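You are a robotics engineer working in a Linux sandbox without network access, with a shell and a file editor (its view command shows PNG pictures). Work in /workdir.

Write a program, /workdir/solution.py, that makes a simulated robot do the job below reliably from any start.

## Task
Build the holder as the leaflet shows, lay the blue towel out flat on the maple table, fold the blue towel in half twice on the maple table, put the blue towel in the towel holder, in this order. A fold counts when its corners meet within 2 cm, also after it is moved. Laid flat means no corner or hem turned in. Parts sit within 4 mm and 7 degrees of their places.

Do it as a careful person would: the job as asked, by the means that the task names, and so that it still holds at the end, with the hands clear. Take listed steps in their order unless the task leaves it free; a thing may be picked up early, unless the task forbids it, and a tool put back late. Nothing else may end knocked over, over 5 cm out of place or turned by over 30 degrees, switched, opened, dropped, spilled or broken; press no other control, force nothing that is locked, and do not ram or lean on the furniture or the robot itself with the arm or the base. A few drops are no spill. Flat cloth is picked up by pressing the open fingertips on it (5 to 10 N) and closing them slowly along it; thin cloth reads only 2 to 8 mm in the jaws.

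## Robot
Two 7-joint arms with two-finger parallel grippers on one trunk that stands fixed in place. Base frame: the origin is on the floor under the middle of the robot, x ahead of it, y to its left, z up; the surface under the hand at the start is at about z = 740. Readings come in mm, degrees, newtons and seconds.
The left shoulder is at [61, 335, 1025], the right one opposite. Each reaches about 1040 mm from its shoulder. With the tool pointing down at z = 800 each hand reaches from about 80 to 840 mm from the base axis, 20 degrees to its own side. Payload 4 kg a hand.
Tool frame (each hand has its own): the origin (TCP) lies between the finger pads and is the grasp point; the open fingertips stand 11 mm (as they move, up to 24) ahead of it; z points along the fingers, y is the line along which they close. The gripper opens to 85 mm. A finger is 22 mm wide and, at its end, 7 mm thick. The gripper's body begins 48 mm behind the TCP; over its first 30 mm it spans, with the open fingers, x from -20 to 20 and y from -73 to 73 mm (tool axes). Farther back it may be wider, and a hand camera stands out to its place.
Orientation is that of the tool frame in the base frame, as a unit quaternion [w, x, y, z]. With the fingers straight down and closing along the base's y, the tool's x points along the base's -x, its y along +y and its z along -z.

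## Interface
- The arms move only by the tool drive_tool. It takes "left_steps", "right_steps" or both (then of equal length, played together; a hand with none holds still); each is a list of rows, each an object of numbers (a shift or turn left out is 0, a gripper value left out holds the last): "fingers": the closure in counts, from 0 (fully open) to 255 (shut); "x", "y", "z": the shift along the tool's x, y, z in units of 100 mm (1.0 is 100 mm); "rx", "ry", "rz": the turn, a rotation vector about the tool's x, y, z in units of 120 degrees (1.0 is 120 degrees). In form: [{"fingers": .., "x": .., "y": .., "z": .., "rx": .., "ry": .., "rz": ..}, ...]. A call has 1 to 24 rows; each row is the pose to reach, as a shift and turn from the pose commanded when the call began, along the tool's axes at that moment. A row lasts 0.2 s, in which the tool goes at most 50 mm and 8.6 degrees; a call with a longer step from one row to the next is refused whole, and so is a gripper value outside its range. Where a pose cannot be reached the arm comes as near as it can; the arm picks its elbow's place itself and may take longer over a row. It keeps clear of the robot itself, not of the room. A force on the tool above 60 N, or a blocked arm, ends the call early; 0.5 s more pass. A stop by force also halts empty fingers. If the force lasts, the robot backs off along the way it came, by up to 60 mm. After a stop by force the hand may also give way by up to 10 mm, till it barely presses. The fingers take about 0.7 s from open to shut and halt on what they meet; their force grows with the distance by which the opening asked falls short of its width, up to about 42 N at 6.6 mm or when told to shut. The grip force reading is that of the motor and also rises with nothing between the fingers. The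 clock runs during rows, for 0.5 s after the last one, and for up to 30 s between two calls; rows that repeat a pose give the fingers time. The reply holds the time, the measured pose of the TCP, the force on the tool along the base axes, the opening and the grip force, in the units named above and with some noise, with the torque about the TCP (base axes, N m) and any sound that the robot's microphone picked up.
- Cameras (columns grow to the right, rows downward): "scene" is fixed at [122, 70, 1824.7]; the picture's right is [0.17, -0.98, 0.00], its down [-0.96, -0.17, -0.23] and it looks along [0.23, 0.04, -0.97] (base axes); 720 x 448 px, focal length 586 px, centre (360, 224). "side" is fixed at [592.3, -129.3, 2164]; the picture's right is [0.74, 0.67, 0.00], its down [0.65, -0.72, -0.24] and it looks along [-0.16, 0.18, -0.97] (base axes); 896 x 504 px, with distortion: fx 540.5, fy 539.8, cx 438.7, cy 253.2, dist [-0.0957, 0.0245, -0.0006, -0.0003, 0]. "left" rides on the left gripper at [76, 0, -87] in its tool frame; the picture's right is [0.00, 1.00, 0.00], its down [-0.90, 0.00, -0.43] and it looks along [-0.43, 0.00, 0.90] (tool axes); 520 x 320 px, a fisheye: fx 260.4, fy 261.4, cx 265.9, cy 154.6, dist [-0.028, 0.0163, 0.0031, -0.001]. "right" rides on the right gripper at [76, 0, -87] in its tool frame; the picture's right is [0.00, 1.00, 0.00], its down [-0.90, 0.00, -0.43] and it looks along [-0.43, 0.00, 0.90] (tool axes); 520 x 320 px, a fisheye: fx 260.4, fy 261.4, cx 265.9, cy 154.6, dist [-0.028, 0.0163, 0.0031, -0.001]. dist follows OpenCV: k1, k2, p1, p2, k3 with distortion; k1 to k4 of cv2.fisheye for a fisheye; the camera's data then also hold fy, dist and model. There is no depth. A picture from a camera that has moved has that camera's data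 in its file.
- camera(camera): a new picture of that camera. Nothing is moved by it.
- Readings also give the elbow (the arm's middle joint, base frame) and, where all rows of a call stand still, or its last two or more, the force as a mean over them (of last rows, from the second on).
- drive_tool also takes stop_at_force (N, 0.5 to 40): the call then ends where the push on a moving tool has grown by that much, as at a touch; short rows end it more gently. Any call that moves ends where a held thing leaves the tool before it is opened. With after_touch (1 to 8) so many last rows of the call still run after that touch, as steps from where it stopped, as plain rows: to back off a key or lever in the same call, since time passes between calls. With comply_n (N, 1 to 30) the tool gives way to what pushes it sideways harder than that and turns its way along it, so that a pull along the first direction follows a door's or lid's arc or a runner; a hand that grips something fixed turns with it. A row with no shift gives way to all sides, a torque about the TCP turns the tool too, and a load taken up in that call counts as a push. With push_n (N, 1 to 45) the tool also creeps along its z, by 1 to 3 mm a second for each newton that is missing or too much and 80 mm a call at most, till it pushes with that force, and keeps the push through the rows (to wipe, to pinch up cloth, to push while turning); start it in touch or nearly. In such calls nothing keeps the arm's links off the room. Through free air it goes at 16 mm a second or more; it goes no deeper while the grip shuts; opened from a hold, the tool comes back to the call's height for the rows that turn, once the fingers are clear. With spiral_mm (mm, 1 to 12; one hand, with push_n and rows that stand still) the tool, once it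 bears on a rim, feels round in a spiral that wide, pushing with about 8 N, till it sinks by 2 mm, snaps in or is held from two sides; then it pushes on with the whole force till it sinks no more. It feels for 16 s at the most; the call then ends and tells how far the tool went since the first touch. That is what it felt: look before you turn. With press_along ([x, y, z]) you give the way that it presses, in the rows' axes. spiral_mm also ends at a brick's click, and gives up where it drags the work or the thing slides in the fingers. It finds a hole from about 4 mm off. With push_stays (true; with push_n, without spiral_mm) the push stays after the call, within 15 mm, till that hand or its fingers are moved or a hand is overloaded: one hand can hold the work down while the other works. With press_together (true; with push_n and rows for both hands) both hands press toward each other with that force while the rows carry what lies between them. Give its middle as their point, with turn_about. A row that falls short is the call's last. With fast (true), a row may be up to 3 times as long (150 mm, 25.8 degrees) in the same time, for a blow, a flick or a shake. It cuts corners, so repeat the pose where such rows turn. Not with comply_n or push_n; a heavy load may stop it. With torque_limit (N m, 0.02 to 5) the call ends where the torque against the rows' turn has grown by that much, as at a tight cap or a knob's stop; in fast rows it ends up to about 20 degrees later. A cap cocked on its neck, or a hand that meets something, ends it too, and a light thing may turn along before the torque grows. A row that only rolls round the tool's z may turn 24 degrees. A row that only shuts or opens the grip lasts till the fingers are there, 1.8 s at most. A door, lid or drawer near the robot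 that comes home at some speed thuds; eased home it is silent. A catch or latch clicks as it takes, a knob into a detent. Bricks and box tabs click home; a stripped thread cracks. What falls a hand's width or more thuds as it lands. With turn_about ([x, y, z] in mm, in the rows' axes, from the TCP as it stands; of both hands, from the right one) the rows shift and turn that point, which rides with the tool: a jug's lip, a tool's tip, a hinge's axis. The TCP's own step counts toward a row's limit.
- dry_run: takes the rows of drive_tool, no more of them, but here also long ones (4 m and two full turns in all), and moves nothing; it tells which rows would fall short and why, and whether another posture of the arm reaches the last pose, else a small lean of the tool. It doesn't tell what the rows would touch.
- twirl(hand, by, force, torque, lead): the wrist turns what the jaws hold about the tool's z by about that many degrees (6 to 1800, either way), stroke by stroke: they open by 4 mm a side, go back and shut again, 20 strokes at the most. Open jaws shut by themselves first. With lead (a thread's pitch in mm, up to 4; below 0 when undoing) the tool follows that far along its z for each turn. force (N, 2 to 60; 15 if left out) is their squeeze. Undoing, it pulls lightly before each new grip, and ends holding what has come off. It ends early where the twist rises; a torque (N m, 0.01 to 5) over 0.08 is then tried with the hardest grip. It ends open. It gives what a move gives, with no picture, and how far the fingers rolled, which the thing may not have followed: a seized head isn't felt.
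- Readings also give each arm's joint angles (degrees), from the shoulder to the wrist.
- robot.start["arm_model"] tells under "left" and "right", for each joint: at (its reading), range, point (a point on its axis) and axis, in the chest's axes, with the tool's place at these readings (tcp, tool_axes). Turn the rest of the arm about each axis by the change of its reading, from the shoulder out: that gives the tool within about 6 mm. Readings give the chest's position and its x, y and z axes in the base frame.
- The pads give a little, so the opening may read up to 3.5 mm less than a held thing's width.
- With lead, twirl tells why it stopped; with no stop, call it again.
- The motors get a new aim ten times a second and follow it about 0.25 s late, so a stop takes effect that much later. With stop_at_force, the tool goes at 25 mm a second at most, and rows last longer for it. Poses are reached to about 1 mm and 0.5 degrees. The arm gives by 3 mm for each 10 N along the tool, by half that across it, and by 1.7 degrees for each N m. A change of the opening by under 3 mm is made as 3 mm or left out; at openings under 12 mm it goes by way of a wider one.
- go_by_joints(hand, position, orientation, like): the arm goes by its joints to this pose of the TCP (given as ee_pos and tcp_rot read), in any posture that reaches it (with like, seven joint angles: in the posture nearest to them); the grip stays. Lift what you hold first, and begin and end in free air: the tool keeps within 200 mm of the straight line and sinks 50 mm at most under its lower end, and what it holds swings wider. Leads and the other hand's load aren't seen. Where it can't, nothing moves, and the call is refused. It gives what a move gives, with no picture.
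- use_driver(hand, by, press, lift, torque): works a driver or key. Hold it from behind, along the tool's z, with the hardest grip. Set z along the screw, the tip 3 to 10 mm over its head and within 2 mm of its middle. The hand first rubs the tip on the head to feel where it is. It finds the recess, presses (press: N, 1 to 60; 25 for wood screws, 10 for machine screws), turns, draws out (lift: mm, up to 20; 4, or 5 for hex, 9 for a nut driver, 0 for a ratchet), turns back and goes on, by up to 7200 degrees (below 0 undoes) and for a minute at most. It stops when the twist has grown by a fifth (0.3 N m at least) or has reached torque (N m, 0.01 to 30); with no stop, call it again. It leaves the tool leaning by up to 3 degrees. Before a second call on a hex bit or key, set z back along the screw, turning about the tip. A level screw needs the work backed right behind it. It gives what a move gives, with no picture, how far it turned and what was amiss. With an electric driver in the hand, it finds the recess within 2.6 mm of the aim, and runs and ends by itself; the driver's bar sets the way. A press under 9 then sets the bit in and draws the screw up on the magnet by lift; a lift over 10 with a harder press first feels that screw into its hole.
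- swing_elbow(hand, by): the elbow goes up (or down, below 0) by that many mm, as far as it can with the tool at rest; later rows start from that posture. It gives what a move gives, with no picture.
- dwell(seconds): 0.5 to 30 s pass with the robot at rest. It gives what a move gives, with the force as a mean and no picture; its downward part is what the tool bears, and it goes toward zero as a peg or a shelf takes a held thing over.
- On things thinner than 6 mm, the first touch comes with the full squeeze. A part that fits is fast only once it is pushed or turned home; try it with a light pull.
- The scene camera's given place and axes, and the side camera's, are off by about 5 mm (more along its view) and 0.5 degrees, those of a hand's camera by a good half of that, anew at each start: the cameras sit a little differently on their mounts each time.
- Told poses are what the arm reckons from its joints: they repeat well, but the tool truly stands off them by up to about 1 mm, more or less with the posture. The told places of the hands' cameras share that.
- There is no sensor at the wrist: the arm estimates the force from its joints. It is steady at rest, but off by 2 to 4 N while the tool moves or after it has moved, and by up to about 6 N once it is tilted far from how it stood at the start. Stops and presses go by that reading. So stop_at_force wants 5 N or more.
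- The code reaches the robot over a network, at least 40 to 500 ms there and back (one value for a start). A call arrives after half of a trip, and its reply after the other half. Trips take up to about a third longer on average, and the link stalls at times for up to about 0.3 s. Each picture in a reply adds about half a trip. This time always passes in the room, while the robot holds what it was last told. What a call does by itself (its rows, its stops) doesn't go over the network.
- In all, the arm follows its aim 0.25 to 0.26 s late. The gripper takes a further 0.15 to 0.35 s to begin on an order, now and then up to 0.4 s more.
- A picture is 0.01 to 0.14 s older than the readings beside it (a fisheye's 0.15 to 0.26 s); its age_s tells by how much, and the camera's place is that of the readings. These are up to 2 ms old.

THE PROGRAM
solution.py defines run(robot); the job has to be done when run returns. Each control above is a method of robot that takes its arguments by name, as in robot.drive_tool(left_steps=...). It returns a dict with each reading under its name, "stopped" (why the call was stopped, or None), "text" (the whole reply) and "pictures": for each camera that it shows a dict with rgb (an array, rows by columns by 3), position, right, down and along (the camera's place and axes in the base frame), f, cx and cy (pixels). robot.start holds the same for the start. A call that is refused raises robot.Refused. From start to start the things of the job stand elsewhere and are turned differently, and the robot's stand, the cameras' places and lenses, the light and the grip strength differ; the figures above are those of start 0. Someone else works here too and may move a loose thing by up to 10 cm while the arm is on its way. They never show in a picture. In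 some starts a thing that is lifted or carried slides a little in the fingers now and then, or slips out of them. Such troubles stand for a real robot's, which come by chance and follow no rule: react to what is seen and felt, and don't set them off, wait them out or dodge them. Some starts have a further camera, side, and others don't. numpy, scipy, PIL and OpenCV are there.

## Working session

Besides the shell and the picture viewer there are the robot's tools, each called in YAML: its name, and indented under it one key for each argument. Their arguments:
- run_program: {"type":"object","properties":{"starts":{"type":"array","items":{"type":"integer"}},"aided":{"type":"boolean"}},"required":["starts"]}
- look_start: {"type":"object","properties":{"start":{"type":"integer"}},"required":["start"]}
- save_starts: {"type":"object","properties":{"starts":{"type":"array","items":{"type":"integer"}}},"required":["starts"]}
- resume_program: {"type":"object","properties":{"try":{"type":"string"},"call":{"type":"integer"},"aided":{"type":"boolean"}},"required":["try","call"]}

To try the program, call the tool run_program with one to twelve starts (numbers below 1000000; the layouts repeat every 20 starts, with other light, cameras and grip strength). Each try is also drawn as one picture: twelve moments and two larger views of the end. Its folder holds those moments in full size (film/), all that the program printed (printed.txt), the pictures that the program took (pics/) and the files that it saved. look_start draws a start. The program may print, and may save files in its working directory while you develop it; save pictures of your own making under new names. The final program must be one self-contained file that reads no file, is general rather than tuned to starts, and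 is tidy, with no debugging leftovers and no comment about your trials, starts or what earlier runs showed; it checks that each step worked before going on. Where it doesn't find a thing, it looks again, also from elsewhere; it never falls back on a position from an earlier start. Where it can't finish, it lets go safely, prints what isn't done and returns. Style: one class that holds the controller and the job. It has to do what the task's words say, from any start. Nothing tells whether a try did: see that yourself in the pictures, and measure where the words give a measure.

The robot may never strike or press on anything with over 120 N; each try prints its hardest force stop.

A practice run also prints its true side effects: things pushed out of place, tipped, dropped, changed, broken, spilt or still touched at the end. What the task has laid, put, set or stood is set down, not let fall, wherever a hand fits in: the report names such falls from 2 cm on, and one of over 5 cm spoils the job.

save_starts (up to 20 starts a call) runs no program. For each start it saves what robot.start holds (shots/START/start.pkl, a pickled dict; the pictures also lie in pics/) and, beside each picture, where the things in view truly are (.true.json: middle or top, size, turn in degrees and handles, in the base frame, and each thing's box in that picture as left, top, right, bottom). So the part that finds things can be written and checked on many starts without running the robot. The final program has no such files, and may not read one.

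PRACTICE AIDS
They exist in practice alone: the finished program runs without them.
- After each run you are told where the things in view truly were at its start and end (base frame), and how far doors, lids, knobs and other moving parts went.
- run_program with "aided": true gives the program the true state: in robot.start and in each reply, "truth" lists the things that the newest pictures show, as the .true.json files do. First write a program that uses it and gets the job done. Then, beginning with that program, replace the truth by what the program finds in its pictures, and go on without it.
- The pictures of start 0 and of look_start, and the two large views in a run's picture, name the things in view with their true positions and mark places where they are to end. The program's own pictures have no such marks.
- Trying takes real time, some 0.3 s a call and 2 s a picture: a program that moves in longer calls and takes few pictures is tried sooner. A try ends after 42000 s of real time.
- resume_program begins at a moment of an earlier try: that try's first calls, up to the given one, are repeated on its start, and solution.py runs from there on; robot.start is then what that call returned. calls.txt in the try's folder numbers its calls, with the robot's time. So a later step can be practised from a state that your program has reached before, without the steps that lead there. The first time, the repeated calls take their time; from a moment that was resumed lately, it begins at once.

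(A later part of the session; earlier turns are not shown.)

```bash
cd /workdir; ls; wc -l src/*.py; cat mk2.sh; cat src/a_head.py src/b_move.py
```

```text
base.py
c1.py
cloth0.py
cloth1.py
e1.py
e10.py
e11.py
e12.py
e13.py
e14.py
e15.py
e16.py
e17.py
e18.py
e19.py
e2.py
e20.py
e21.py
e22.py
e23.py
e24.py
e25.py
e26.py
e27.py
e28.py
e29.py
e3.py
e30.py
e31.py
e32.py
e33.py
e34.py
e35.py
e36.py
e37.py
e38.py
e39.py
e4.py
e40.py
e41.py
e42.py
e43.py
e44.py
e45.py
e46.py
e47.py
e48.py
e49.py
e5.py
e50.py
e51.py
e52.py
e53.py
e54.py
e55.py
e56.py
e57.py
e58.py
e59.py
e6.py
e60.py
e61.py
e62.py
e63.py
e7.py
e8.py
e9.py
f2.py
jl.py
l2.py
lab.py
lab2.py
lg.py
lib0.py
m1.py
m2.py
mk.sh
mk2.sh
mkl.sh
mock.py
mont.py
motion.py
nb.py
nc.py
nd.py
off.py
old
pics
pk.py
runs
shots
sim
solution.py
src
st.py
start0
sv.sh
t1.py
t10.py
t11.py
t12.py
t13.py
t14.py
t15.py
t16.py
t17.py
t18.py
t19.py
t2.py
t20.py
t21.py
t22.py
t23.py
t24.py
t25.py
t26.py
t27.py
t28.py
t29.py
t3.py
t4.py
t5.py
t6.py
t7.py
t8.py
t9.py
tc.py
tk.py
ts.sh
tv.py
tw.py
tz.py
v
vt.py
  350 src/a_head.py
  231 src/b_move.py
  146 src/c_see.py
  316 src/d_build.py
  309 src/e_towel.py
   56 src/y_dev.py
 1408 total
#!/bin/bash
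cd /workdir; cat src/[a-x]_*.py src/y_dev.py lab2.py $1 > solution.py; python -c "import solution"
"""Build the towel holder, lay the towel flat, fold it twice and put it in the holder.

Lengths are in mm, angles in degrees and forces in N, in the robot's base frame. A hand's pose is
(x, y, z, yaw, pitch, roll), where x, y, z is the place of its shut fingertips. Everything is found
with the two hand cameras, which are first calibrated on the holder's base.
"""
from contextlib import suppress
from itertools import chain, combinations, permutations, product
from types import SimpleNamespace

import cv2
import numpy as np
from scipy.optimize import differential_evolution
from scipy.spatial.transform import Rotation

HANDS = {'left': 1, 'right': -1}                 # each with the sign of y on its side
TABLE = 740.0                   # height of the table top
EDGE = 195.0                    # x of its near edge
TIP = 24.0                      # shut fingertips ahead of the TCP
WRIST = 309.0                   # wrist behind the TCP
UPPER_ARM, FOREARM = 421.0, 314.0
REACH = (268.0, 705.0)          # wrist distances from the shoulder that the arms manage
OPEN = 85.0                     # the jaws' widest opening
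CLEAR = 900.0                   # fingertip height for going from place to place
CARRY = 843.0                   # height of a carried slat's lower edge

BASE = (284.0, 224.0, 19.0)     # parts as length, width, height
SIDE = (260.0, 10.0, 60.0)
CROSS = (236.0, 10.0, 68.0)
GROOVE = (261.8, 11.8, 12.0)
GROOVE_OFFSET = 98.0            # grooves from the base's middle line
NOTCH_OFFSET = 110.0            # a side slat's notch from its middle
BITE = 36.0                     # how far the fingertips reach down a slat
SEARCH = (0, 1.3, -1.3, 2.6, -2.6, 3.9, -3.9, 5.2, -5.2)    # offsets at which a seat is felt for

TOWEL = (390.0, 270.0)
STRIPES = 38.6                  # the pitch of its white stripes, which run lengthwise
MARGINS = (23.5, 13.5)          # the first stripe's middle from either long hem
FLAT, HALF, PACKET = (272.0, 390.0), (276.0, 195.0), (138.0, 197.0)     # in x and y as it lies between folds
PINCH = 48.0                    # the opening from which a ridge of cloth is pinched up
INSET = 12.0                    # how far inside a hem the middle of a fingertip goes

CELL = 2.0                      # the top view's grid covers the table within reach
GRID = np.stack(np.meshgrid(np.arange(150, 720, CELL), np.arange(-560, 800, CELL), indexing='ij'), -1)


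def unit(v):
    return np.asarray(v, float) / (np.linalg.norm(v, axis=-1, keepdims=True) + 1e-12)


def heading(angle):
    return np.array([np.cos(np.radians(angle)), np.sin(np.radians(angle))])


def bearing(v):
    return float(np.degrees(np.arctan2(v[1], v[0])))


def wrap(angle, about=0.0, period=360.0):
    return about + (angle - about + period / 2) % period - period / 2


def angle_between(axes, others):
    return np.degrees(Rotation.from_matrix(axes.T @ others).magnitude())


def pose(place, yaw, pitch=0.0, roll=0.0):
    return np.array([*place, yaw, pitch, roll], float)


def frame(yaw, pitch=0.0, roll=0.0):
    """Tool axes: pitch leans the fingers about their closing line, roll leans them along it."""
    return Rotation.from_euler('ZXY', [yaw, roll, 180 - pitch], degrees=True).as_matrix()


def one_row(origin, start, place, axes):
    """The place and axes, or as much of the way to them as one row may go."""
    shift, turn = place - origin, Rotation.from_matrix(start.T @ axes).as_rotvec(degrees=True)
    share = 1 / max(1, np.linalg.norm(shift) / 49.5, np.linalg.norm(turn) / 8.5)
    return origin + share * shift, start @ Rotation.from_rotvec(share * turn, degrees=True).as_matrix()


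def drawn_back(width):
    """How far the fingertips stand behind their shut place at this opening."""
    return 57 * (np.cos(np.radians(6)) - np.sqrt(1 - (width / 114 - 0.1045) ** 2))


def part(size, middle, axes):
    """A box whose axes run along its length, width and height."""
    return SimpleNamespace(size=size, middle=np.array(middle, float), axes=axes, yaw=bearing(axes[:, 0]))


def standing(size, xy, bottom, yaw, tilt=0.0, lean=0.0):
    """A part with its lowest corner at the height bottom; tilt dips its front end, lean turns it about its length."""
    axes = Rotation.from_euler('ZYX', [yaw, tilt, lean], degrees=True).as_matrix()
    return part(size, [*xy, bottom + abs(axes[2]) @ size / 2], axes)


def foot(thing):
    return thing.middle[2] - abs(thing.axes[2]) @ thing.size / 2


def local(thing, along, across=0.0):
    """The xy of a point given in a part's own axes."""
    return thing.middle[:2] + along * heading(thing.yaw) + across * heading(thing.yaw + 90)


def sample(view, image, points):
    """The image's values where these points show in the view; 0 outside the picture."""
    x, y, z = np.moveaxis((points - view.place) @ view.axes, -1, 0)
    radius = np.hypot(x, y) + 1e-9
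    angle = np.arctan2(radius, z)
    scale = angle * np.polyval([*view.dist[::-1], 1], np.minimum(angle, 1.4) ** 2) / radius
    column, row = x * scale * view.focal[0] + view.centre[0], y * scale * view.focal[1] + view.centre[1]
    return cv2.remap(image, np.atleast_2d(column).astype(np.float32), np.atleast_2d(row).astype(np.float32),
                     cv2.INTER_LINEAR).reshape(x.shape + image.shape[2:])


def overhead(view, image, z):
    """The image as a top view of the plane at height z."""
    return sample(view, image, np.dstack([GRID, np.full(GRID.shape[:2], z)]))


def hits(thing, eye, points):
    """Which sight lines from the eye through the points meet the part."""
    axes, half = thing.axes, np.array(thing.size) / 2
    origin, rays = (eye - thing.middle) @ axes, (points - eye) @ axes + 1e-9
    a, b = (-half - origin) / rays, (half - origin) / rays
    return np.minimum(a, b).max(-1) < np.maximum(a, b).min(-1)


def outline(thing, eye):
    """Points on the part's outline as seen from the eye, and unit normals toward the brighter side."""
    axes, half = thing.axes, np.array(thing.size) / 2
    near = (eye - thing.middle) @ axes
    edges = []
    for (i, j), a, b in product(combinations(range(3), 2), (-1, 1), (-1, 1)):
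        if (a * near[i] > half[i]) != (b * near[j] > half[j]):
            out = a * np.eye(3)[i] + b * np.eye(3)[j]
            edges.append((out * half, 3 - i - j, half[3 - i - j], np.zeros(3)))
    if thing.size == BASE:
        for side, (i, j), a in product((-1, 1), ((0, 1), (1, 0)), (-1, 1)):
            middle = np.array([0, side * GROOVE_OFFSET, half[2]])
            edges.append((middle + a * GROOVE[i] / 2 * np.eye(3)[i], j, GROOVE[j] / 2, middle))
    points, normals = [], []
    for middle, k, length, inside in edges:
        steps = np.linspace(3 - length, length - 3, max(2, int(length / 3)))
        normal = unit(np.cross(middle - near, np.eye(3)[k]))
        points.append(middle + steps[:, None] * np.eye(3)[k])
        normals.append(np.tile(normal * np.sign(normal @ (middle - inside)), (len(steps), 1)))
    return np.vstack(points) @ axes.T + thing.middle, np.vstack(normals) @ axes.T


def inside(thing, xy, margin=0.0):
    """Which of the points lie within the part's footprint, grown by the margin."""
    offset = xy - thing.middle[:2]
    return ((abs(offset @ heading(thing.yaw)) < thing.size[0] / 2 + margin)
            & (abs(offset @ heading(thing.yaw + 90)) < thing.size[1] / 2 + margin))


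def oblongs(evidence, size, rim, least, step=3):
    """The xy and yaw of oblongs, best first, in a top view that is 1 on them and -1 around them."""
    reach = int((np.hypot(*size[:2]) / 2 + rim) / CELL) + 1
    offsets = np.moveaxis(np.mgrid[-reach:reach + 1, -reach:reach + 1], 0, -1) * CELL
    yaws, scores = np.arange(-90, 90, step), []
    for yaw in yaws:
        shape = standing(size, (0, 0), 0, yaw)
        inner = inside(shape, offsets)
        outer = inside(shape, offsets, rim) & ~inner
        kernel = (inner / inner.sum() - outer / outer.sum()).astype(np.float32) / 2
        scores.append(cv2.filter2D(evidence, -1, kernel, borderType=cv2.BORDER_CONSTANT))
    score, yaw = np.max(scores, 0), yaws[np.argmax(scores, 0)]
    while score.max() > least:
        at = np.unravel_index(score.argmax(), score.shape)
        yield GRID[at], float(yaw[at])
        score[inside(standing(size, GRID[at], 0, yaw[at]), GRID, rim)] = 0


def likeness(states, size, views):
    """How well slats match the unexplained walnut and edges in the views; a state holds standing's numbers."""
    half, unit_axes = np.array(size) / 2, np.eye(3)
    edges = [(a * unit_axes[i], b * unit_axes[j], step * unit_axes[3 - i - j], weight)
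             for (i, j), steps, weight in (((1, 2), np.linspace(-0.75, 0.75, 8), 1), ((0, 2), [0], 3),
                                           ((0, 1), [-0.35, 0.35], 2))
             for a, b, step in product((-1, 1), (-1, 1), steps)]
    first, second, steps, weights = map(np.array, zip(*edges))
    rim, out = (first + second + steps) * half, 2.5 * (first + second)
    rounded = (second[:, 2] > 0) & ((first[:, 0] < 0) | (first[:, 0] > 0) & (size == CROSS))
    rim[rounded] -= 1.1 * out[rounded]
    core = np.array(list(product(np.linspace(-0.9, 0.9, 6), [0], (-0.7, 0, 0.7)))) * half
    axes = Rotation.from_euler('ZYX', states[:, 3:], degrees=True).as_matrix()
    middles = states[:, :3] + np.outer(abs(axes[:, 2]) @ half, [0, 0, 1])
    points = middles[:, None] + np.vstack([rim, rim - out, rim + out, core]) @ axes.transpose(0, 2, 1)
    score = 0
    for view in views:
        eye = np.einsum('nij,ni->nj', axes, view.place - middles)
        a, b = (eye @ normals.T > abs(normals) @ half for normals in (first, second))
        on, within, beyond, body = np.split(sample(view, view.unexplained, points), len(rim) * np.arange(1, 4), 1)
        score += (np.average(on[..., 1], 1, (a | b) * weights) + 0.4 * body[..., 0].mean(1)
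                  + 0.3 * np.average((within - beyond)[..., 0], 1, (a ^ b) * weights))
    return score / len(views)


def evolve(seeds, size, views):
    """The score and the slat that evolve from these states."""
    seeds = seeds + np.random.default_rng(0).normal(0, 1.2, (50, 6))
    low, high = seeds.min(0) - [25, 25, 25, 10, 15, 25], seeds.max(0) + [25, 25, 25, 10, 15, 25]
    low[2] = TABLE
    result = differential_evolution(
        lambda states: -likeness(states.T, size, views), list(zip(low, high)), strategy='randtobest1bin', maxiter=200,
        tol=0.002, init=seeds, mutation=(0.4, 0.9), recombination=0.9, polish=False, vectorized=True,
        updating='deferred', seed=0)
    return -result.fun, standing(size, result.x[:2], *result.x[2:])


def best_slat(sizes, views):
    """The score and the slat that match the views best."""
    rng, count, found = np.random.default_rng(0), 4000, []
    walnut = np.mean([overhead(view, view.unexplained[..., 0], TABLE + 35) for view in views], 0)
    cells = GRID[(walnut > 0.25) & (GRID[..., 0] > 220) & (GRID[..., 0] < 560)]
    if len(cells) < 50:
        return 0.0, None
    for leans in (np.zeros(count), np.where(rng.random(count) < 0.5, 90, rng.uniform(20, 160, count))):
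        yaws = np.where(rng.random(count) < 0.5, rng.normal(0, 12, count), rng.uniform(-90, 90, count))
        seeds = np.column_stack([rng.choice(cells, count), TABLE + rng.choice([0, 12, 19, 28, 67], count),
                                 yaws, np.zeros(count), leans])
        seeds = seeds[np.argsort(-likeness(seeds, sizes[0], views))[:50]]
        found += [evolve(seeds, size, views) for size in set(sizes)]
    slat = notched(max(found, key=lambda pair: pair[0])[1], views)
    angles = Rotation.from_matrix(slat.axes).as_euler('ZYX', degrees=True)
    return evolve(np.array([*slat.middle[:2], foot(slat), *angles]), slat.size, views)


def notched(slat, views):
    """The slat with its axes turned so that its notches are where the views show them."""
    places, edge = ([NOTCH_OFFSET], 1) if slat.size == SIDE else ([-GROOVE_OFFSET, GROOVE_OFFSET], -1)
    spots = [((0, 0, edge), (0, 0, edge * slat.size[2] / 2))]
    spots += [((0, side, 0), (0, 5 * side, edge * (slat.size[2] / 2 - depth))) for side in (-1, 1) for depth in (6, 16)]
    scores = {}
    for flip in ((1, 1, 1), (-1, -1, 1), (1, -1, -1), (-1, 1, -1)):
        axes, scores[flip] = slat.axes * flip, 0.0
        for view, along, (normal, spot) in product(views, places, spots):
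            lines = np.add.outer([along, 0.7 * along], np.arange(-8, 9, 1.0))[..., None] * [1, 0, 0] + spot
            points = slat.middle + lines @ axes.T
            notch, plain = sample(view, view.ridge, points).mean(1)
            facing = unit(view.place - points[0, 8]) @ axes @ normal
            scores[flip] += max(facing, 0) ** 2 * (notch - plain - 0.06) * sample(view, view.free, points).min()
    return part(slat.size, slat.middle, slat.axes * max(scores, key=scores.get))


def disc(cells):
    return cv2.getStructuringElement(cv2.MORPH_ELLIPSE, (cells, cells))


def read(image, xy):
    """A top view's values at these places."""
    cells = np.clip(np.rint((xy - GRID[0, 0]) / CELL).astype(int), 0, np.array(image.shape) - 1)
    return image[cells[..., 0], cells[..., 1]]


def own_corners(towel):
    """The places on the towel's outline that look most like its own corners, with the ways of the long and short hem."""
    patch = np.array(list(product((5, 13, 21, 29), np.arange(3, 40, 3.0))))
    rim = np.array([(-6, b) for b in range(-6, 37, 6)] + [(a, -6) for a in range(0, 25, 6)], float)
    found = []
    for yaw, turn in product(range(0, 360, 6), (90, -90)):
        ways = np.array([heading(yaw), heading(yaw + turn)])
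        places = towel.outline[:, None] + patch @ ways
        blue, white = read(towel.blue, places), read(towel.white, places)
        bare = 1 - read(towel.cloth, towel.outline[:, None] + rim @ ways).mean(1)
        for margin in MARGINS:
            off = abs(wrap(patch[:, 1] - margin, 0, STRIPES))
< truncated lines 417-460 >
...), max(strays)


def measures(towel, size, stray):
    """Whether the towel lies as an oblong of this size, from which its outline strays by no more than this."""
    return towel.stray < stray and np.all(abs(towel.sides - [*size, *size]) < stray + 3)


def striped_middle(towel, xy, across):
    """The point near xy that the top layer's stripes show to be midway between its long hems."""
    offsets = (GRID - xy) @ across
    near = (towel.cloth > 0) & (abs((GRID - xy) @ [-across[1], across[0]]) < 55) & (abs(offsets) < 2.5 * STRIPES)
    wave = (towel.white[near] - towel.white[near].mean()) @ np.exp(2j * np.pi * offsets[near] / STRIPES)
    stripe = np.angle(wave) * STRIPES / (2 * np.pi) + 1.4
    return xy + across * (stripe - np.sign(stripe - 2) * (MARGINS[0] - MARGINS[1]) / 2)


def crease_grips(towel, right, left, insets, yaws, splay):
    """The hands' poses at both ends of a line across the towel, in that line's own axes; its middle and its bearing."""
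    middle, turn = (right + left) / 2, bearing(left - right)
    along, across = ((towel.outline - middle) @ heading(turn + angle) for angle in (0, 90))
    z = TABLE + 11 * np.sin(np.radians(splay))
    return {hand: pose([along[(abs(across) < 18) & (side * along > 0)].mean() - side * inset, 0, z], yaw,
                       -side * splay * heading(yaw)[0])
            for (hand, side), inset, yaw in zip(HANDS.items(), insets, yaws)}, middle, turn


def placed(grips, xy, turn, up=0.0, roll=0.0):
    """The grips' poses for a crease through xy at this bearing, the wrists leaning to its left by roll."""
    return {hand: pose([*(xy + grip[0] * heading(turn)), grip[2] + up], turn + grip[3], grip[4], -roll * heading(grip[3])[0])
            for hand, grip in grips.items()}


class TowelJob:
    """The controller and the job."""

    def __init__(self, robot):
        self.robot, self.reading = robot, robot.start
        self.shoulder = {hand: np.array(robot.start['chest position']) + [61, side * 335, 0] for hand, side in HANDS.items()}
        self.mount = {hand: np.zeros(6) for hand in HANDS}      # each camera's error in shift and turn
        self.calibrated = set()
        self.tint = dict.fromkeys(HANDS, (0, 0.16, -0.35))      # the most table each camera has seen, and its colour
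        self.at, self.sent = {}, {}                             # last aim as a pose, and as TCP place and axes
        self.held = {}                                          # the opening under which a hand has lost its load
        self.base = None
        self.seated = []                                        # the places that hold their slat
        self.lane = None                                        # the free table's range in y, beside the holder
        self.dragged = False                                    # whether the last move dragged the towel
        for hand in HANDS:
            self.sync(hand)

    # ------------------------------------------------------------------ moving

    def axes(self, hand):
        return Rotation.from_quat(np.roll(self.reading[hand + '_tcp_rot'], -1)).as_matrix()

    def tip(self, hand):
        return self.reading[hand + '_ee_pos'] + TIP * self.axes(hand)[:, 2]

    def width(self, hand):
        return self.reading[hand + '_grip_width']

    def sync(self, hand):
        """Take the measured pose as the aim. The wrist's joint tells which full turn the yaw is in."""
        axes, tip = self.axes(hand), self.tip(hand)
        yaw, roll, pitch = Rotation.from_matrix(axes * [-1, 1, -1]).as_euler('ZXY', degrees=True)
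        forearm = tip - (TIP + WRIST) * axes[:, 2] - self.reading[hand + '_elbow']
        twist = self.reading[hand + '_joint angles'][6] * HANDS[hand]
        self.at[hand] = pose(tip, wrap(yaw, bearing(forearm) - 180 - twist), -pitch, roll)
        self.sent[hand] = tip - TIP * axes[:, 2], axes

    def easy_yaw(self, hand, xy):
        """The yaw at which the wrist is in the middle of its range."""
        return bearing(xy[:2] - self.shoulder[hand][:2]) - 180

    def posture(self, hand, aim):
        """The wrist's bearing and distance from the shoulder, and the lean of an upright arm's upper part."""
        wrist = aim[:3] - (TIP + WRIST) * frame(*aim[3:])[:, 2] - self.shoulder[hand]
        far = np.linalg.norm(wrist)
        lift = np.arccos(np.clip((UPPER_ARM ** 2 + far ** 2 - FOREARM ** 2) / (2 * UPPER_ARM * far), -1, 1))
        return bearing(wrist), far, np.degrees(np.arccos(wrist[2] / far) - lift)

    def reaches(self, hand, aim, margin=3.0):
        """Whether the arm takes this pose with its elbow ahead of the shoulder and the wrist within its turn."""
        toward, far, lean = self.posture(hand, aim)
        return REACH[0] + margin < far < REACH[1] - margin and lean > 9 and 8 < toward - aim[3] < 352

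    def vantage(self, hand, xy, height, yaw=None, slant=0.0, above=0.0):
        """A pose in which the camera, at this height, sees the place this far above the picture's middle."""
        yaw, target = self.easy_yaw(hand, xy) if yaw is None else yaw, np.array([*xy, TABLE + 30])
        for pitch in sorted(range(-55, 16, 4), key=lambda pitch: abs(pitch + 25 - above - slant)):
            sight = frame(yaw, pitch + 25 - above)[:, 2]
            camera = target + sight * (height - target[2]) / sight[2]
            aim = pose(camera - frame(yaw, pitch) @ [76, 0, -87 - TIP], yaw, pitch)
            if self.reaches(hand, aim):
                break
        return aim

    def holding(self, hand, thing, grip):
        """The pose of a hand whose pose in the part's own axes is grip."""
        turned = thing.axes @ frame(*grip[3:]) * [-1, 1, -1]
        yaw, roll, pitch = Rotation.from_matrix(turned).as_euler('ZXY', degrees=True)
        aim = pose(thing.middle + thing.axes @ grip[:3], yaw, -pitch, roll)
        aim[3] = wrap(yaw, self.posture(hand, aim)[0] - 180)
        return aim

    def tool(self, hand, aim):
        """The TCP's place and axes for a pose, leaning as far as the arm's reach demands."""
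        axes, arm = frame(*aim[3:]), aim[:3] - self.shoulder[hand]
        far, long = np.linalg.norm(arm), TIP + WRIST
        least, most = np.arccos(np.clip((far ** 2 + long ** 2 - np.square(REACH)) / (2 * long * far), -1, 1))
        angle = np.arccos(np.clip(axes[:, 2] @ arm / far, -1, 1))
        lean = unit(np.cross(arm, axes[:, 2])) * (np.clip(angle, least, most) - angle)
        axes = Rotation.from_rotvec(lean).as_matrix() @ axes
        return aim[:3] - TIP * axes[:, 2], axes

    def play(self, paths, widths=None, **options):
        """Drive the hands through their poses, one to a row. True if they arrived.

        A load that leaves its hand raises InterruptedError with the place where that happened.
        """
        count = len(next(iter(paths.values())))
        for first in range(0, count, 24):
            span = range(first, min(count, first + 24))
            rows = {hand + '_steps': [] for hand in paths}
            last = dict(self.sent)
            for hand, i in product(paths, span):
                origin, start = self.sent[hand]
                place, axes = last[hand] = one_row(*last[hand], *self.tool(hand, paths[hand][i]))
                turn = Rotation.from_matrix(start.T @ axes).as_rotvec(degrees=True)
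                values = np.concatenate([(place - origin) @ start / 100, turn / 120]).tolist()
                row = dict(zip(('x', 'y', 'z', 'rx', 'ry', 'rz'), values))
                if widths and hand in widths:
                    row['fingers'] = float(np.clip(255 * (1 - np.broadcast_to(widths[hand], count)[i] / OPEN), 0, 255))
                rows[hand + '_steps'].append(row)
            self.reading = self.robot.drive_tool(**rows, **options)
            arrived = [self.arrived(hand, paths[hand][span[-1]], options.get('push_n')) for hand in paths]
            for hand, least in self.held.items():
                if self.width(hand) < least:
                    del self.held[hand]
                    raise InterruptedError(self.tip(hand)[:2])
            if not all(arrived):
                return False
        return True

    def arrived(self, hand, aim, push):
        """Note where a call has left the hand's aim, and tell whether it is the one asked for."""
        place, axes = self.tool(hand, aim)
        measured = np.array(self.reading[hand + '_ee_pos'])
        off, askew = np.linalg.norm(measured - place), angle_between(axes, self.axes(hand))
        if push and askew < 3:
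            measured += 0.3 * push * axes[:, 2]         # the arm gives by this much
            self.at[hand], self.sent[hand] = pose(measured + TIP * axes[:, 2], *aim[3:]), (measured, axes)
        elif self.reading['stopped'] or off > 8 or askew > 3:
            self.sync(hand)
            return False
        else:
            self.at[hand] = aim.copy()
            self.sent[hand] = place if off < 1.5 else measured, axes if askew < 0.7 else self.axes(hand)
        return not self.reading['stopped']

    def trace(self, curve, step=45.0, turn=8.0, hold=0, ease=False, widths=None, **options):
        """Follow a curve, which gives the hands' poses from 0 to 1, in rows of this step and turn."""
        knots = np.linspace(0, 1, 41)
        cost = np.full(40, 1e-6)
        for hand in curve(0):
            tools = [self.tool(hand, curve(u)[hand]) for u in knots]
            cost = np.maximum(cost, [max(np.linalg.norm(b[0] - a[0]) / step, angle_between(a[1], b[1]) / turn)
                                     for a, b in zip(tools, tools[1:])])
        total = np.concatenate([[0], np.cumsum(cost)])
        gains = np.ones(int(np.ceil(total[-1])) + 2 * ease)
        if ease and len(gains) > 4:
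            gains[[0, 1, -2, -1]] = 1 / 3, 2 / 3, 2 / 3, 1 / 3
        rows = [curve(u) for u in np.interp(np.cumsum(gains) / gains.sum() * total[-1], total, knots)]
        rows += rows[-1:] * hold
        return self.play({hand: [row[hand] for row in rows] for hand in rows[0]}, widths, **options)

    def go(self, aims, **options):
        start = {hand: self.at[hand].copy() for hand in aims}
        return self.trace(lambda u: {hand: start[hand] + u * (aims[hand] - start[hand]) for hand in aims}, **options)

    def carry(self, aims, apart=0.0, **options):
        """Take both hands to their poses, turning the line between them and keeping it this long on the way."""
        start = {hand: self.at[hand].copy() for hand in HANDS}
        first, last = ((poses['left'] - poses['right'])[:2] for poses in (start, aims))

        def curve(u):
            gap = (1 - u) * np.linalg.norm(first) + u * np.linalg.norm(last)
            gap += max(0, apart - gap) * min(1, 6 * u, 6 * (1 - u))
            bulge = gap * heading(bearing(first) + u * wrap(bearing(last) - bearing(first))) - (1 - u) * first - u * last
            return {hand: (1 - u) * start[hand] + u * aims[hand] + pose([*(side * bulge / 2), 0], 0)
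                    for hand, side in HANDS.items()}
        return self.trace(curve, **options)

    def shift(self, hands, by, **options):
        return self.go({hand: self.at[hand] + pose(by, 0) for hand in hands}, **options)

    def press(self, hands, force, rows=3, **options):
        """Press along the fingers from where the hands are."""
        return self.play({hand: [self.at[hand]] * rows for hand in hands}, push_n=force, **options)

    def grip(self, hands, width):
        self.held = {hand: least for hand, least in self.held.items() if hand not in hands}
        self.play({hand: [self.at[hand]] * 3 for hand in hands}, {hand: width for hand in hands})

    def untangle(self, hand):
        """Bring an arm whose elbow has gone round the shoulder, or whose wrist has flipped, back to an upright posture."""
        joints = self.reading[hand + '_joint angles']
        if joints[1] > 0 and abs(joints[2]) < 120 and joints[5] > 0:
            return
        aim = pose([430, np.clip(self.at[hand][1], *self.shoulder[hand][1] + [-150, 150]), 980], self.at[hand][3])
        toward, _, lean = self.posture(hand, aim)
        twist = np.clip(toward - 180 - aim[3], -150, 150)
        aim[3] = toward - 180 - twist
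        place, axes = self.tool(hand, aim)
        side = HANDS[hand]
        with suppress(self.robot.Refused):
            self.reading = self.robot.go_by_joints(
                hand=hand, position=place.tolist(), orientation=np.roll(Rotation.from_matrix(axes).as_quat(), 1).tolist(),
                like=[float(-side * toward), float(lean), 0, 95, 0, 70, float(side * twist)])
            self.sync(hand)

    def raise_elbow(self, hand):
        """Swing an elbow that has strayed to the side back over the line from the shoulder to the wrist."""
        aside = heading(self.posture(hand, self.at[hand])[0] + 90)
        if abs((self.reading[hand + '_elbow'] - self.shoulder[hand])[:2] @ aside) > 130:
            with suppress(self.robot.Refused):
                self.reading = self.robot.swing_elbow(hand=hand, by=150)
                self.say('swung ' + hand + str(self.reading[hand + '_elbow']))

    def travel(self, aims, **options):
        """Go to poses by way of a height that clears everything on the table."""
        def lifted(aim):
            return aim + pose([0, 0, max(0, CLEAR - aim[2])], 0)
        for _ in range(3):
            low = {hand: lifted(self.at[hand]) for hand in aims if self.at[hand][2] < CLEAR - 5}
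            if low:
                self.go(low)
            for hand in aims:
                self.untangle(hand)
            down = {hand: aim for hand, aim in aims.items() if aim[2] < CLEAR}
            high = {hand: lifted(aim) for hand, aim in aims.items()}
            there = self.carry(high, 230, **options) if len(high) > 1 else self.go(high, **options)
            if there and (not down or self.go(down)):
                return
        if any(np.linalg.norm(self.at[hand][:3] - aim[:3]) > 80 for hand, aim in aims.items()):
            raise RuntimeError('a hand could not get to its place')

    def use(self, hand):
        """Take the other hand out of this one's way."""
        other, side = ('right', -1) if hand == 'left' else ('left', 1)
        rest = pose([340, side * 560, 960], -180)
        if np.linalg.norm(self.at[other][:3] - rest[:3]) > 10:
            self.travel({other: rest})

    def set_down(self):
        """Lower whatever is still held, over the free table if that is known, and let go."""
        hands, self.held = list(self.held), {}
        if hands:
            xy = np.mean([self.at[hand][:2] for hand in hands], 0)
            if self.lane:
                self.shift(hands, [*(np.clip(xy, (330, self.lane[0] + 60), (520, self.lane[1] - 50)) - xy), 0])
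            self.shift(hands, [0, 0, TABLE + 5 - min(self.at[hand][2] for hand in hands)], step=10, stop_at_force=9)
        for hand in HANDS:
            if self.at[hand][2] < CLEAR or hand in hands:
                self.let_go(hand, self.width(hand))
```

```bash
cd /workdir; cat src/e_towel.py
```

```text
    # ------------------------------------------------------------------ handling the towel

    def towel_view(self, hand, y):
        xy = (470, y + 110) if hand == 'left' else (385, y - 110)
        return self.vantage(hand, xy, 1170, -180, 0, 14)

    def see_towel(self):
        """Look for the towel with both hands, beside the holder first, and note how much table is free for it."""
        holder = max(local(self.base, a * BASE[0] / 2, BASE[1] / 2)[1] for a in (-1, 1))
        apart = max(0, 300 - (self.at['left'] - self.at['right'])[1]) / 2
        for aside in (0, apart) if apart else ():
            self.go({hand: self.at[hand] + pose([0, side * aside, max(0, CLEAR - self.at[hand][2])], 0)
                     for hand, side in HANDS.items()})
        for y in holder + np.array([230, 30, 400]):
            for hand in sorted(HANDS, key=lambda hand: HANDS[hand] * (self.at[hand][1] - y)):
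                self.travel({hand: self.towel_view(hand, y)}, widths={hand: OPEN}, hold=1)
            towel = self.towel_in([self.look(hand) for hand in HANDS])
            if towel:
                board = cv2.erode(towel.other.astype(np.uint8), np.ones((5, 5))) > 0
                board &= (abs(GRID[..., 0] - 400) < 160) & (GRID[..., 1] > holder + 300)
                limit = GRID[board][:, 1].min(initial=self.lane[1] if self.lane else holder + 500)
                self.lane = holder, max(limit, holder + 430)
                return towel
        raise RuntimeError('the towel was not found')

    def footing(self, hand, xy, yaw, splay=0.0, z=TABLE):
        """The pose in which both fingertips touch down here, the wrist leaning to its own side or as its reach demands."""
        splay *= -HANDS[hand] * np.sin(np.radians(yaw))
        aims = [pose([*xy, z + 11 * abs(np.sin(np.radians(pitch)))], yaw, pitch)
                for pitch in sorted(range(-40, 41, 2), key=lambda pitch: abs(pitch - splay))]
        return next((aim for aim in aims if REACH[0] + 3 < self.posture(hand, aim)[1] < REACH[1] - 3), aims[0])

    def stroke(self, outward, start, end, push):
        """Shut or open the fingers along the cloth while they press on it; only the outward one moves, if there is one."""
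        self.press(outward, push)
        rows = int(abs(end - start) / 4)
        widths = np.interp(np.arange(1, rows + 4), [0, rows], [start, end])
        paths = {hand: [self.at[hand] + pose((drawn_back(width) - drawn_back(start)) * self.axes(hand)[:, 2]
                                             + np.append(way, abs(self.axes(hand)[2, 1])) * (width - start) / 2, 0)
                        for width in widths] for hand, way in outward.items()}
        if not self.play(paths, dict.fromkeys(outward, widths), push_n=push):
            self.grip(outward, end)

    def touch(self, aims, width):
        """Set the fingertips down at this opening, or the lower one if the hand leans along their closing line."""
        aims = {hand: aim + pose([0, 0, (width / 2 + 7) * abs(frame(*aim[3:])[2, 1])], 0) for hand, aim in aims.items()}
        self.travel({hand: aim + pose([0, 0, 45], 0) for hand, aim in aims.items()}, widths=dict.fromkeys(aims, width))
        self.go({hand: aim + pose(drawn_back(width) * frame(*aim[3:])[:, 2], 0) for hand, aim in aims.items()},
                step=8, stop_at_force=9)

    def pinch(self, aims, outward=None, width=PINCH, bulk=(1, 20), pause=0):
        """Pinch up a ridge of cloth with each hand; if one does not read as thick as bulk, all are smoothed out again.

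        With pause, the fingers stop at that opening and ease off the table, so that an inner layer keeps up.
        """
        outward = {hand: outward[hand] if outward else (0, 0) for hand in aims}
        self.touch(aims, width)
        self.cn('touch')
        self.stroke(outward, width, pause, self.PUSH if pause else 7)
        low = {hand: self.at[hand] + pose([0, 0, 2], 0) for hand in aims}
        if pause:
            self.cn('tent')
            self.shift(aims, [0, 0, self.EASE])
            widths = np.arange(pause - 4, -16, -4.0)
            self.play({hand: [self.at[hand] + pose((drawn_back(max(width, 0)) - drawn_back(pause)) * self.axes(hand)[:, 2], 0)
                              for width in widths] for hand in aims}, dict.fromkeys(aims, widths))
        self.shift(aims, [0, 0, 4], hold=2)
        self.cn('closed')
        if not all(bulk[0] < self.width(hand) < bulk[1] for hand in aims) or self.veto():
            self.go(low)
            self.stroke(outward, 0, width + 4, 5)
            raise InterruptedError(self.tip(next(iter(aims)))[:2])
        self.held.update(dict.fromkeys(aims, 1.0))
        self.shift(aims, [0, 0, 36], step=10)
        self.cn('lifted')

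    def lay(self, ends, toward, drop, brush, start=1.0, low=22, taut=False):
        """Bring the hanging towel down along a curve on which its lower hem trails over the table."""
        def curve(u, above=0):
            high = start * (1 - u)
            back = drop * high + brush * (0.2 * high + 0.8 * high ** 3) if taut else (drop + brush) * high ** 1.6
            return {hand: end + pose([*(-back * toward), drop * high + low * u + above], 0)
                    for hand, end in ends.items()}
        if start == 1:
            self.carry(curve(0, 25), step=22, ease=True, hold=3)
        self.go(curve(0), step=16)
        self.trace(curve, step=20, ease=True)

    def wipe(self, ends):
        """Let the hanging towel down in front of the table and draw it over the edge, which opens its lower hem."""
        for x, z, pitch in ((-10, 260, 28), (-20, 120, 30), (55, 120, 20), (135, 120, 0)):
            self.go({hand: pose([EDGE + x, end[1], TABLE + z], end[3], pitch) for hand, end in ends.items()},
                    step=20 if x < 0 else 14, ease=x < 0)

    def unpinch(self, ends, outward, width):
        """Set the pinched ridge down inward, so that the flap beyond it lies outward, and smooth it out."""
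        self.held = {}
        self.go({hand: end + pose([*(-15 * outward[hand]), 3], 0) for hand, end in ends.items()}, step=6)
        self.stroke({hand: 1.5 * way for hand, way in outward.items()}, 0, width, 4)
        self.shift(ends, [0, 0, 70], step=20)

    def corner_grip(self, hand, end, line, place):
        """The pose for pinching a hem's end, and the yaw that turns the hem onto the line at its new place."""
        xy = end.xy + INSET * end.into + (PINCH / 2 + 9 if end.score > 0.6 else 15) * end.along
        turn = wrap(bearing(-HANDS[hand] * line) - bearing(end.along))
        easy = (self.easy_yaw(hand, place) + self.easy_yaw(hand, xy) + turn) / 2
        yaw = wrap(bearing(line) + 90, easy, 180)
        return self.footing(hand, xy, yaw - turn), yaw

    def clearest_hem(self, towel, rng):
        """The length of the hem to lift the towel by, its end for each hand, and whether it is a far hem with open corners."""
        choices = []
        for length, shown, *pair in hems(towel):
            ends = dict(zip(HANDS, sorted(pair, key=lambda end: end.xy @ [0.7, -1])))
            scores = [end.score for end in pair]
            far = length == TOWEL[0] and pair[0].into[0] < -0.5
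            beyond = 2 * any(np.linalg.norm(end.xy - self.shoulder[hand][:2]) > 860 or end.xy[0] < EDGE + 5
                             for hand, end in ends.items())
            merit = sum(scores) + min(shown / length, 1) + 0.4 * (far and scores[1] > 0.6) - beyond + rng.normal(0, 0.03)
            choices.append((merit, length, ends, far and min(scores) > 0.85))
        return max(choices, key=lambda choice: choice[0])[1:]

    def toss(self, hand, aim, width=PINCH, pause=0):
        """Lift the towel by one pinch and let it down on the free table."""
        self.use(hand)
        self.pinch({hand: aim}, None, width, pause=pause)
        self.shift([hand], [0, 0, 370], step=20)
        self.cn('hung')
        for x, up, step in ((470, 400, 30), (350, 20, 20)):
            xy = x, self.lane[0] + 190
            self.go({hand: self.footing(hand, xy, wrap(aim[3], self.easy_yaw(hand, xy), 180), 0, TABLE + up)}, step=step, ease=True)
        self.let_go(hand, 30)

    def spread(self, length, ends, width, pause):
        """Lift the towel by the ends of a hem, stretch that and lay the towel down; by one end if two hands do not fit."""
        self.say(f'{length} ' + ' '.join(f'{c.xy} {c.score:.2f} a{bearing(c.along):.0f} i{bearing(c.into):.0f}' for c in ends.values()), [])
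        line = np.array([0, 1] if length == TOWEL[0] else [-1, 0])
        toward = np.rint(heading(bearing(line) + wrap(bearing(ends['right'].into) - bearing(ends['right'].along)) + 180))
        drop, gap = sum(TOWEL) - length - INSET, length - 92
        middle = np.array([400, np.mean(self.lane)])
        place = middle + toward * 0.45 * drop
        grips = {hand: self.corner_grip(hand, end, line, place + HANDS[hand] * line * gap / 2) for hand, end in ends.items()}
        outward = {hand: -end.along for hand, end in ends.items()}
        first, second = sorted(HANDS, key=lambda hand: -ends[hand].score)
        apart = np.linalg.norm((grips['left'][0] - grips['right'][0])[:2])
        if apart < 112:
            aim = grips[first][0]
            hand = 'left' if aim[1] > 20 else 'right'
            return self.toss(hand, self.footing(hand, aim[:2], wrap(aim[3], self.easy_yaw(hand, aim), 180)), width, pause)
        if apart < 200:
            self.use(first)
            self.pinch({first: grips[first][0]}, None, width, pause=pause)
            outward[second] = 0, 0
        self.pinch({hand: grips[hand][0] for hand in HANDS if hand not in self.held}, outward, width, pause=pause)

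        def held(xy, gap, up=0):
            return {hand: self.footing(hand, xy + side * line * gap / 2, grips[hand][1], 16) + pose([0, 0, up], 0)
                    for hand, side in HANDS.items()}
        self.carry(held(middle, min(gap, np.linalg.norm((self.at['left'] - self.at['right'])[:2])), drop + 25), step=25, ease=True)
        if not self.go(held(middle, gap, drop + 25), step=5, stop_at_force=6):
            gap = (self.at['left'] - self.at['right'])[:2] @ line - 4
        self.say(f'gap {gap:.0f}')
        self.raise_elbow('left')
        aims = held(place, gap)
        if toward[0] > 0:
            self.wipe(aims)
        self.lay(aims, toward, drop, 50, 0.47 if toward[0] > 0 else 1)
        self.unpinch(aims, {hand: side * line for hand, side in HANDS.items()}, width + 6)

    def unroll(self, towel):
        """Drag the towel toward the robot under the fingertips, which rolls out what is tucked under its far side."""
        way = min(140, towel.outline[:, 0].min() - EDGE - 10)
        self.touch({hand: self.footing(hand, towel.middle + [-10, side * 115], -180) for hand, side in HANDS.items()}, 0)
        self.press(HANDS, 6)
        self.shift(HANDS, [-way, 0, 0], step=10, push_n=6)
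        self.say('dragged')
        self.shift(HANDS, [0, 0, 70], step=20)

    def open_out(self, towel, attempt, width=PINCH, pause=0):
        """Make one move toward a flat towel."""
        length, ends, ready = self.clearest_hem(towel, np.random.default_rng(attempt))
        roomy = towel.outline[:, 0].min() > EDGE + 70
        self.dragged = not (self.dragged or ready) and roomy and towel.cloth.sum() * CELL ** 2 > 0.62 * np.prod(TOWEL)
        self.unroll(towel) if self.dragged else self.spread(length, ends, width, pause)

    def crease_down(self, ends, toward, drop, brush, sweep=0):
        """Lay the towel down by its crease, let go, and sweep the crease over or draw the fingers off it."""
        self.lay(ends, toward, drop, brush, low=9, taut=True)
        self.cn('low')
        self.grip(HANDS, 23)
        if sweep:
            self.shift(HANDS, [0, 0, 10], step=10)
            self.shift(HANDS, [*(sweep * toward), 10], step=10)
        self.go({hand: self.at[hand] + pose(-45 * self.axes(hand)[:, 2], 0) for hand in HANDS}, step=12)
        self.go({hand: pose(self.at[hand][:3] + [0, 0, 60], *self.at[hand][3:5]) for hand in HANDS})
        self.cn('free')

    def fold_once(self, towel):
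        """Pinch the line across the flat towel's middle at both its ends, lift it and lay the towel down doubled."""
        a, b, c, d = towel.corners
        grips, middle, turn = crease_grips(towel, (a + d) / 2, (b + c) / 2, (13.5, 13.5), (-180, 0), 0)
        # Pinching askew takes out the shear with which the towel lies, so that its halves hang in line.
        askew = np.clip(2 * (np.linalg.norm(b - d) - np.linalg.norm(a - c)), -12, 12)
        self.say(f'askew {askew:.0f}', [])
        self.pinch({hand: aim + pose([0, 0, 0], askew) for hand, aim in placed(grips, middle + [0, 1], turn).items()})
        drop = (TOWEL[0] - PINCH) / 2
        self.go(placed(grips, middle, turn, drop + 45), step=20)
        self.cn('hung')
        self.crease_down(placed(grips, np.array([410, self.lane[0] + 125]), 0, 0, -30), heading(-90), drop + 15, 55)

    def fold_again(self, towel, width, pause):
        """Fold the doubled towel in the same way, across the first fold."""
        a, b, c, d = towel.corners
        right, left = (striped_middle(towel, (near + far) / 2, unit(far - near)) for near, far in ((a, b), (d, c)))
        self.say(f'centre {right} {left} outline {(a + b) / 2} {(c + d) / 2}', [])
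        grips, middle, turn = crease_grips(towel, right, left, (16, 15), (-180, -360), 6)
        self.pinch(placed(grips, middle, turn), None, width, (2.0, 9), pause)
        self.shift(HANDS, [0, 0, 115], step=20)
        self.cn('hung')
        self.crease_down(placed(grips, np.array([435, middle[1]]), 90, 0, -20), heading(0), 138, 35)

    def lift_packet(self, towel):
        """Pin the packet just inside its crease, push the crease up against that finger with the other, and lift it."""
        a, b, c, d = towel.corners
        grips, middle, turn = crease_grips(towel, b + 30 * unit(a - b), c + 30 * unit(d - c), (18, 17), (-360, -360), 6)
        outward, slant = heading(turn - 90), np.cos(np.radians(self.LEAN))
        self.pinch(placed(grips, middle + (30 - self.PIN + slant * PINCH / 2) * outward, turn, 0, -self.LEAN),
                   dict.fromkeys(HANDS, slant * outward), bulk=(3.0, 9))
        self.go(placed(grips, middle, turn, 165), step=20)
        self.cn('hung')
        return grips

    def settle(self, towel):
        """Lift the packet by its crease and lay it down again, which evens its layers out."""
        grips = self.lift_packet(towel)
        self.crease_down(placed(grips, np.array([435, towel.middle[1]]), 90, 0, -20), heading(0), 138, 35)

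    def stow(self, towel):
        """Lift the packet by its crease and lay it into the holder over the left wall."""
        grips = self.lift_packet(towel)
        self.shift(HANDS, [0, 0, 45])
        self.carry(placed(grips, local(self.base, -18, 140), self.base.yaw + 180, 220), step=22, ease=True, hold=1)
        seen = self.see_base([self.look('right')])
        self.say(f'base again {seen} {self.base.middle} {self.base.yaw:.1f}')
        self.cn('over')
        ends = placed(grips, local(self.base, -18, -46), self.base.yaw + 180, BASE[2])
        self.crease_down(ends, heading(self.base.yaw - 90), 140, 45, 25)

    def see_stowed(self):
        """The towel as it shows from above the holder."""
        self.use('right')
        views = []
        for along in (-50, 20):
            self.travel({'right': self.vantage('right', local(self.base, along), 1120, self.base.yaw - 180, 0, 14)},
                        widths={'right': OPEN}, hold=1)
            views.append(self.look('right'))
        return self.towel_in(views, TABLE + BASE[2] + 6)

    def fetch(self, towel):
        """Lift the towel off the holder by one pinch and let it down on the free table."""
        room = cv2.distanceTransform(towel.cloth, cv2.DIST_L2, 3)
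        for name in self.seated:
            room[inside(self.slat_place(name), GRID, 35)] = 0
        xy = GRID[np.unravel_index(room.argmax(), room.shape)]
        yaw = wrap(self.base.yaw + 90, self.easy_yaw('right', xy), 180)
        self.toss('right', self.footing('right', xy, yaw, 0, TABLE + BASE[2] * inside(self.base, xy, 20)))

    def pack_towel(self):
        """Flatten the towel, fold it twice and stow it, going on from how it is seen to lie after each move."""
        stage, misses, slack = 0, 0, 0
        for attempt in range(40):
            if stage == 3:
                self.find_base('right')
            towel = self.see_towel()
            before, stage = stage if misses < 3 else 0, 0
            try:
                if inside(self.base, towel.outline, -15).any():
                    self.begin('F', towel)
                    self.fetch(towel)
                elif measures(towel, FLAT, 11 + slack):
                    self.begin('1', towel)
                    self.fold_once(towel)
                    stage, slack = 1, 0
                elif before == 1 and measures(towel, HALF, 17):
                    self.begin('2', towel)
                    self.fold_again(towel, self.W2[misses])
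                    stage = 2
                elif before == 2 and measures(towel, PACKET, 12):
                    self.begin('3', towel)
                    self.settle(towel, self.D3[misses])
                    stage = 3
                elif before == 3 and measures(towel, PACKET, 6):
                    self.begin('4', towel)
                    self.stow(towel, self.D4[misses])
                    towel = self.see_stowed()
                    self.begin('5', towel)
                    if towel and measures(towel, PACKET[::-1], 9) and inside(self.base, towel.outline, 5).all() and self.accept():
                        return
                else:
                    self.begin('O', towel)
                    slack = min(slack + 3 * measures(towel, FLAT, 20), 6)
                    self.open_out(towel, attempt, self.narrow(towel))
                misses = 0
            except InterruptedError:
                self.say('SLIPPED')
                stage, misses = before, misses % 3 + 1
                self.set_down()
        raise RuntimeError('the towel did not come to lie right')
```

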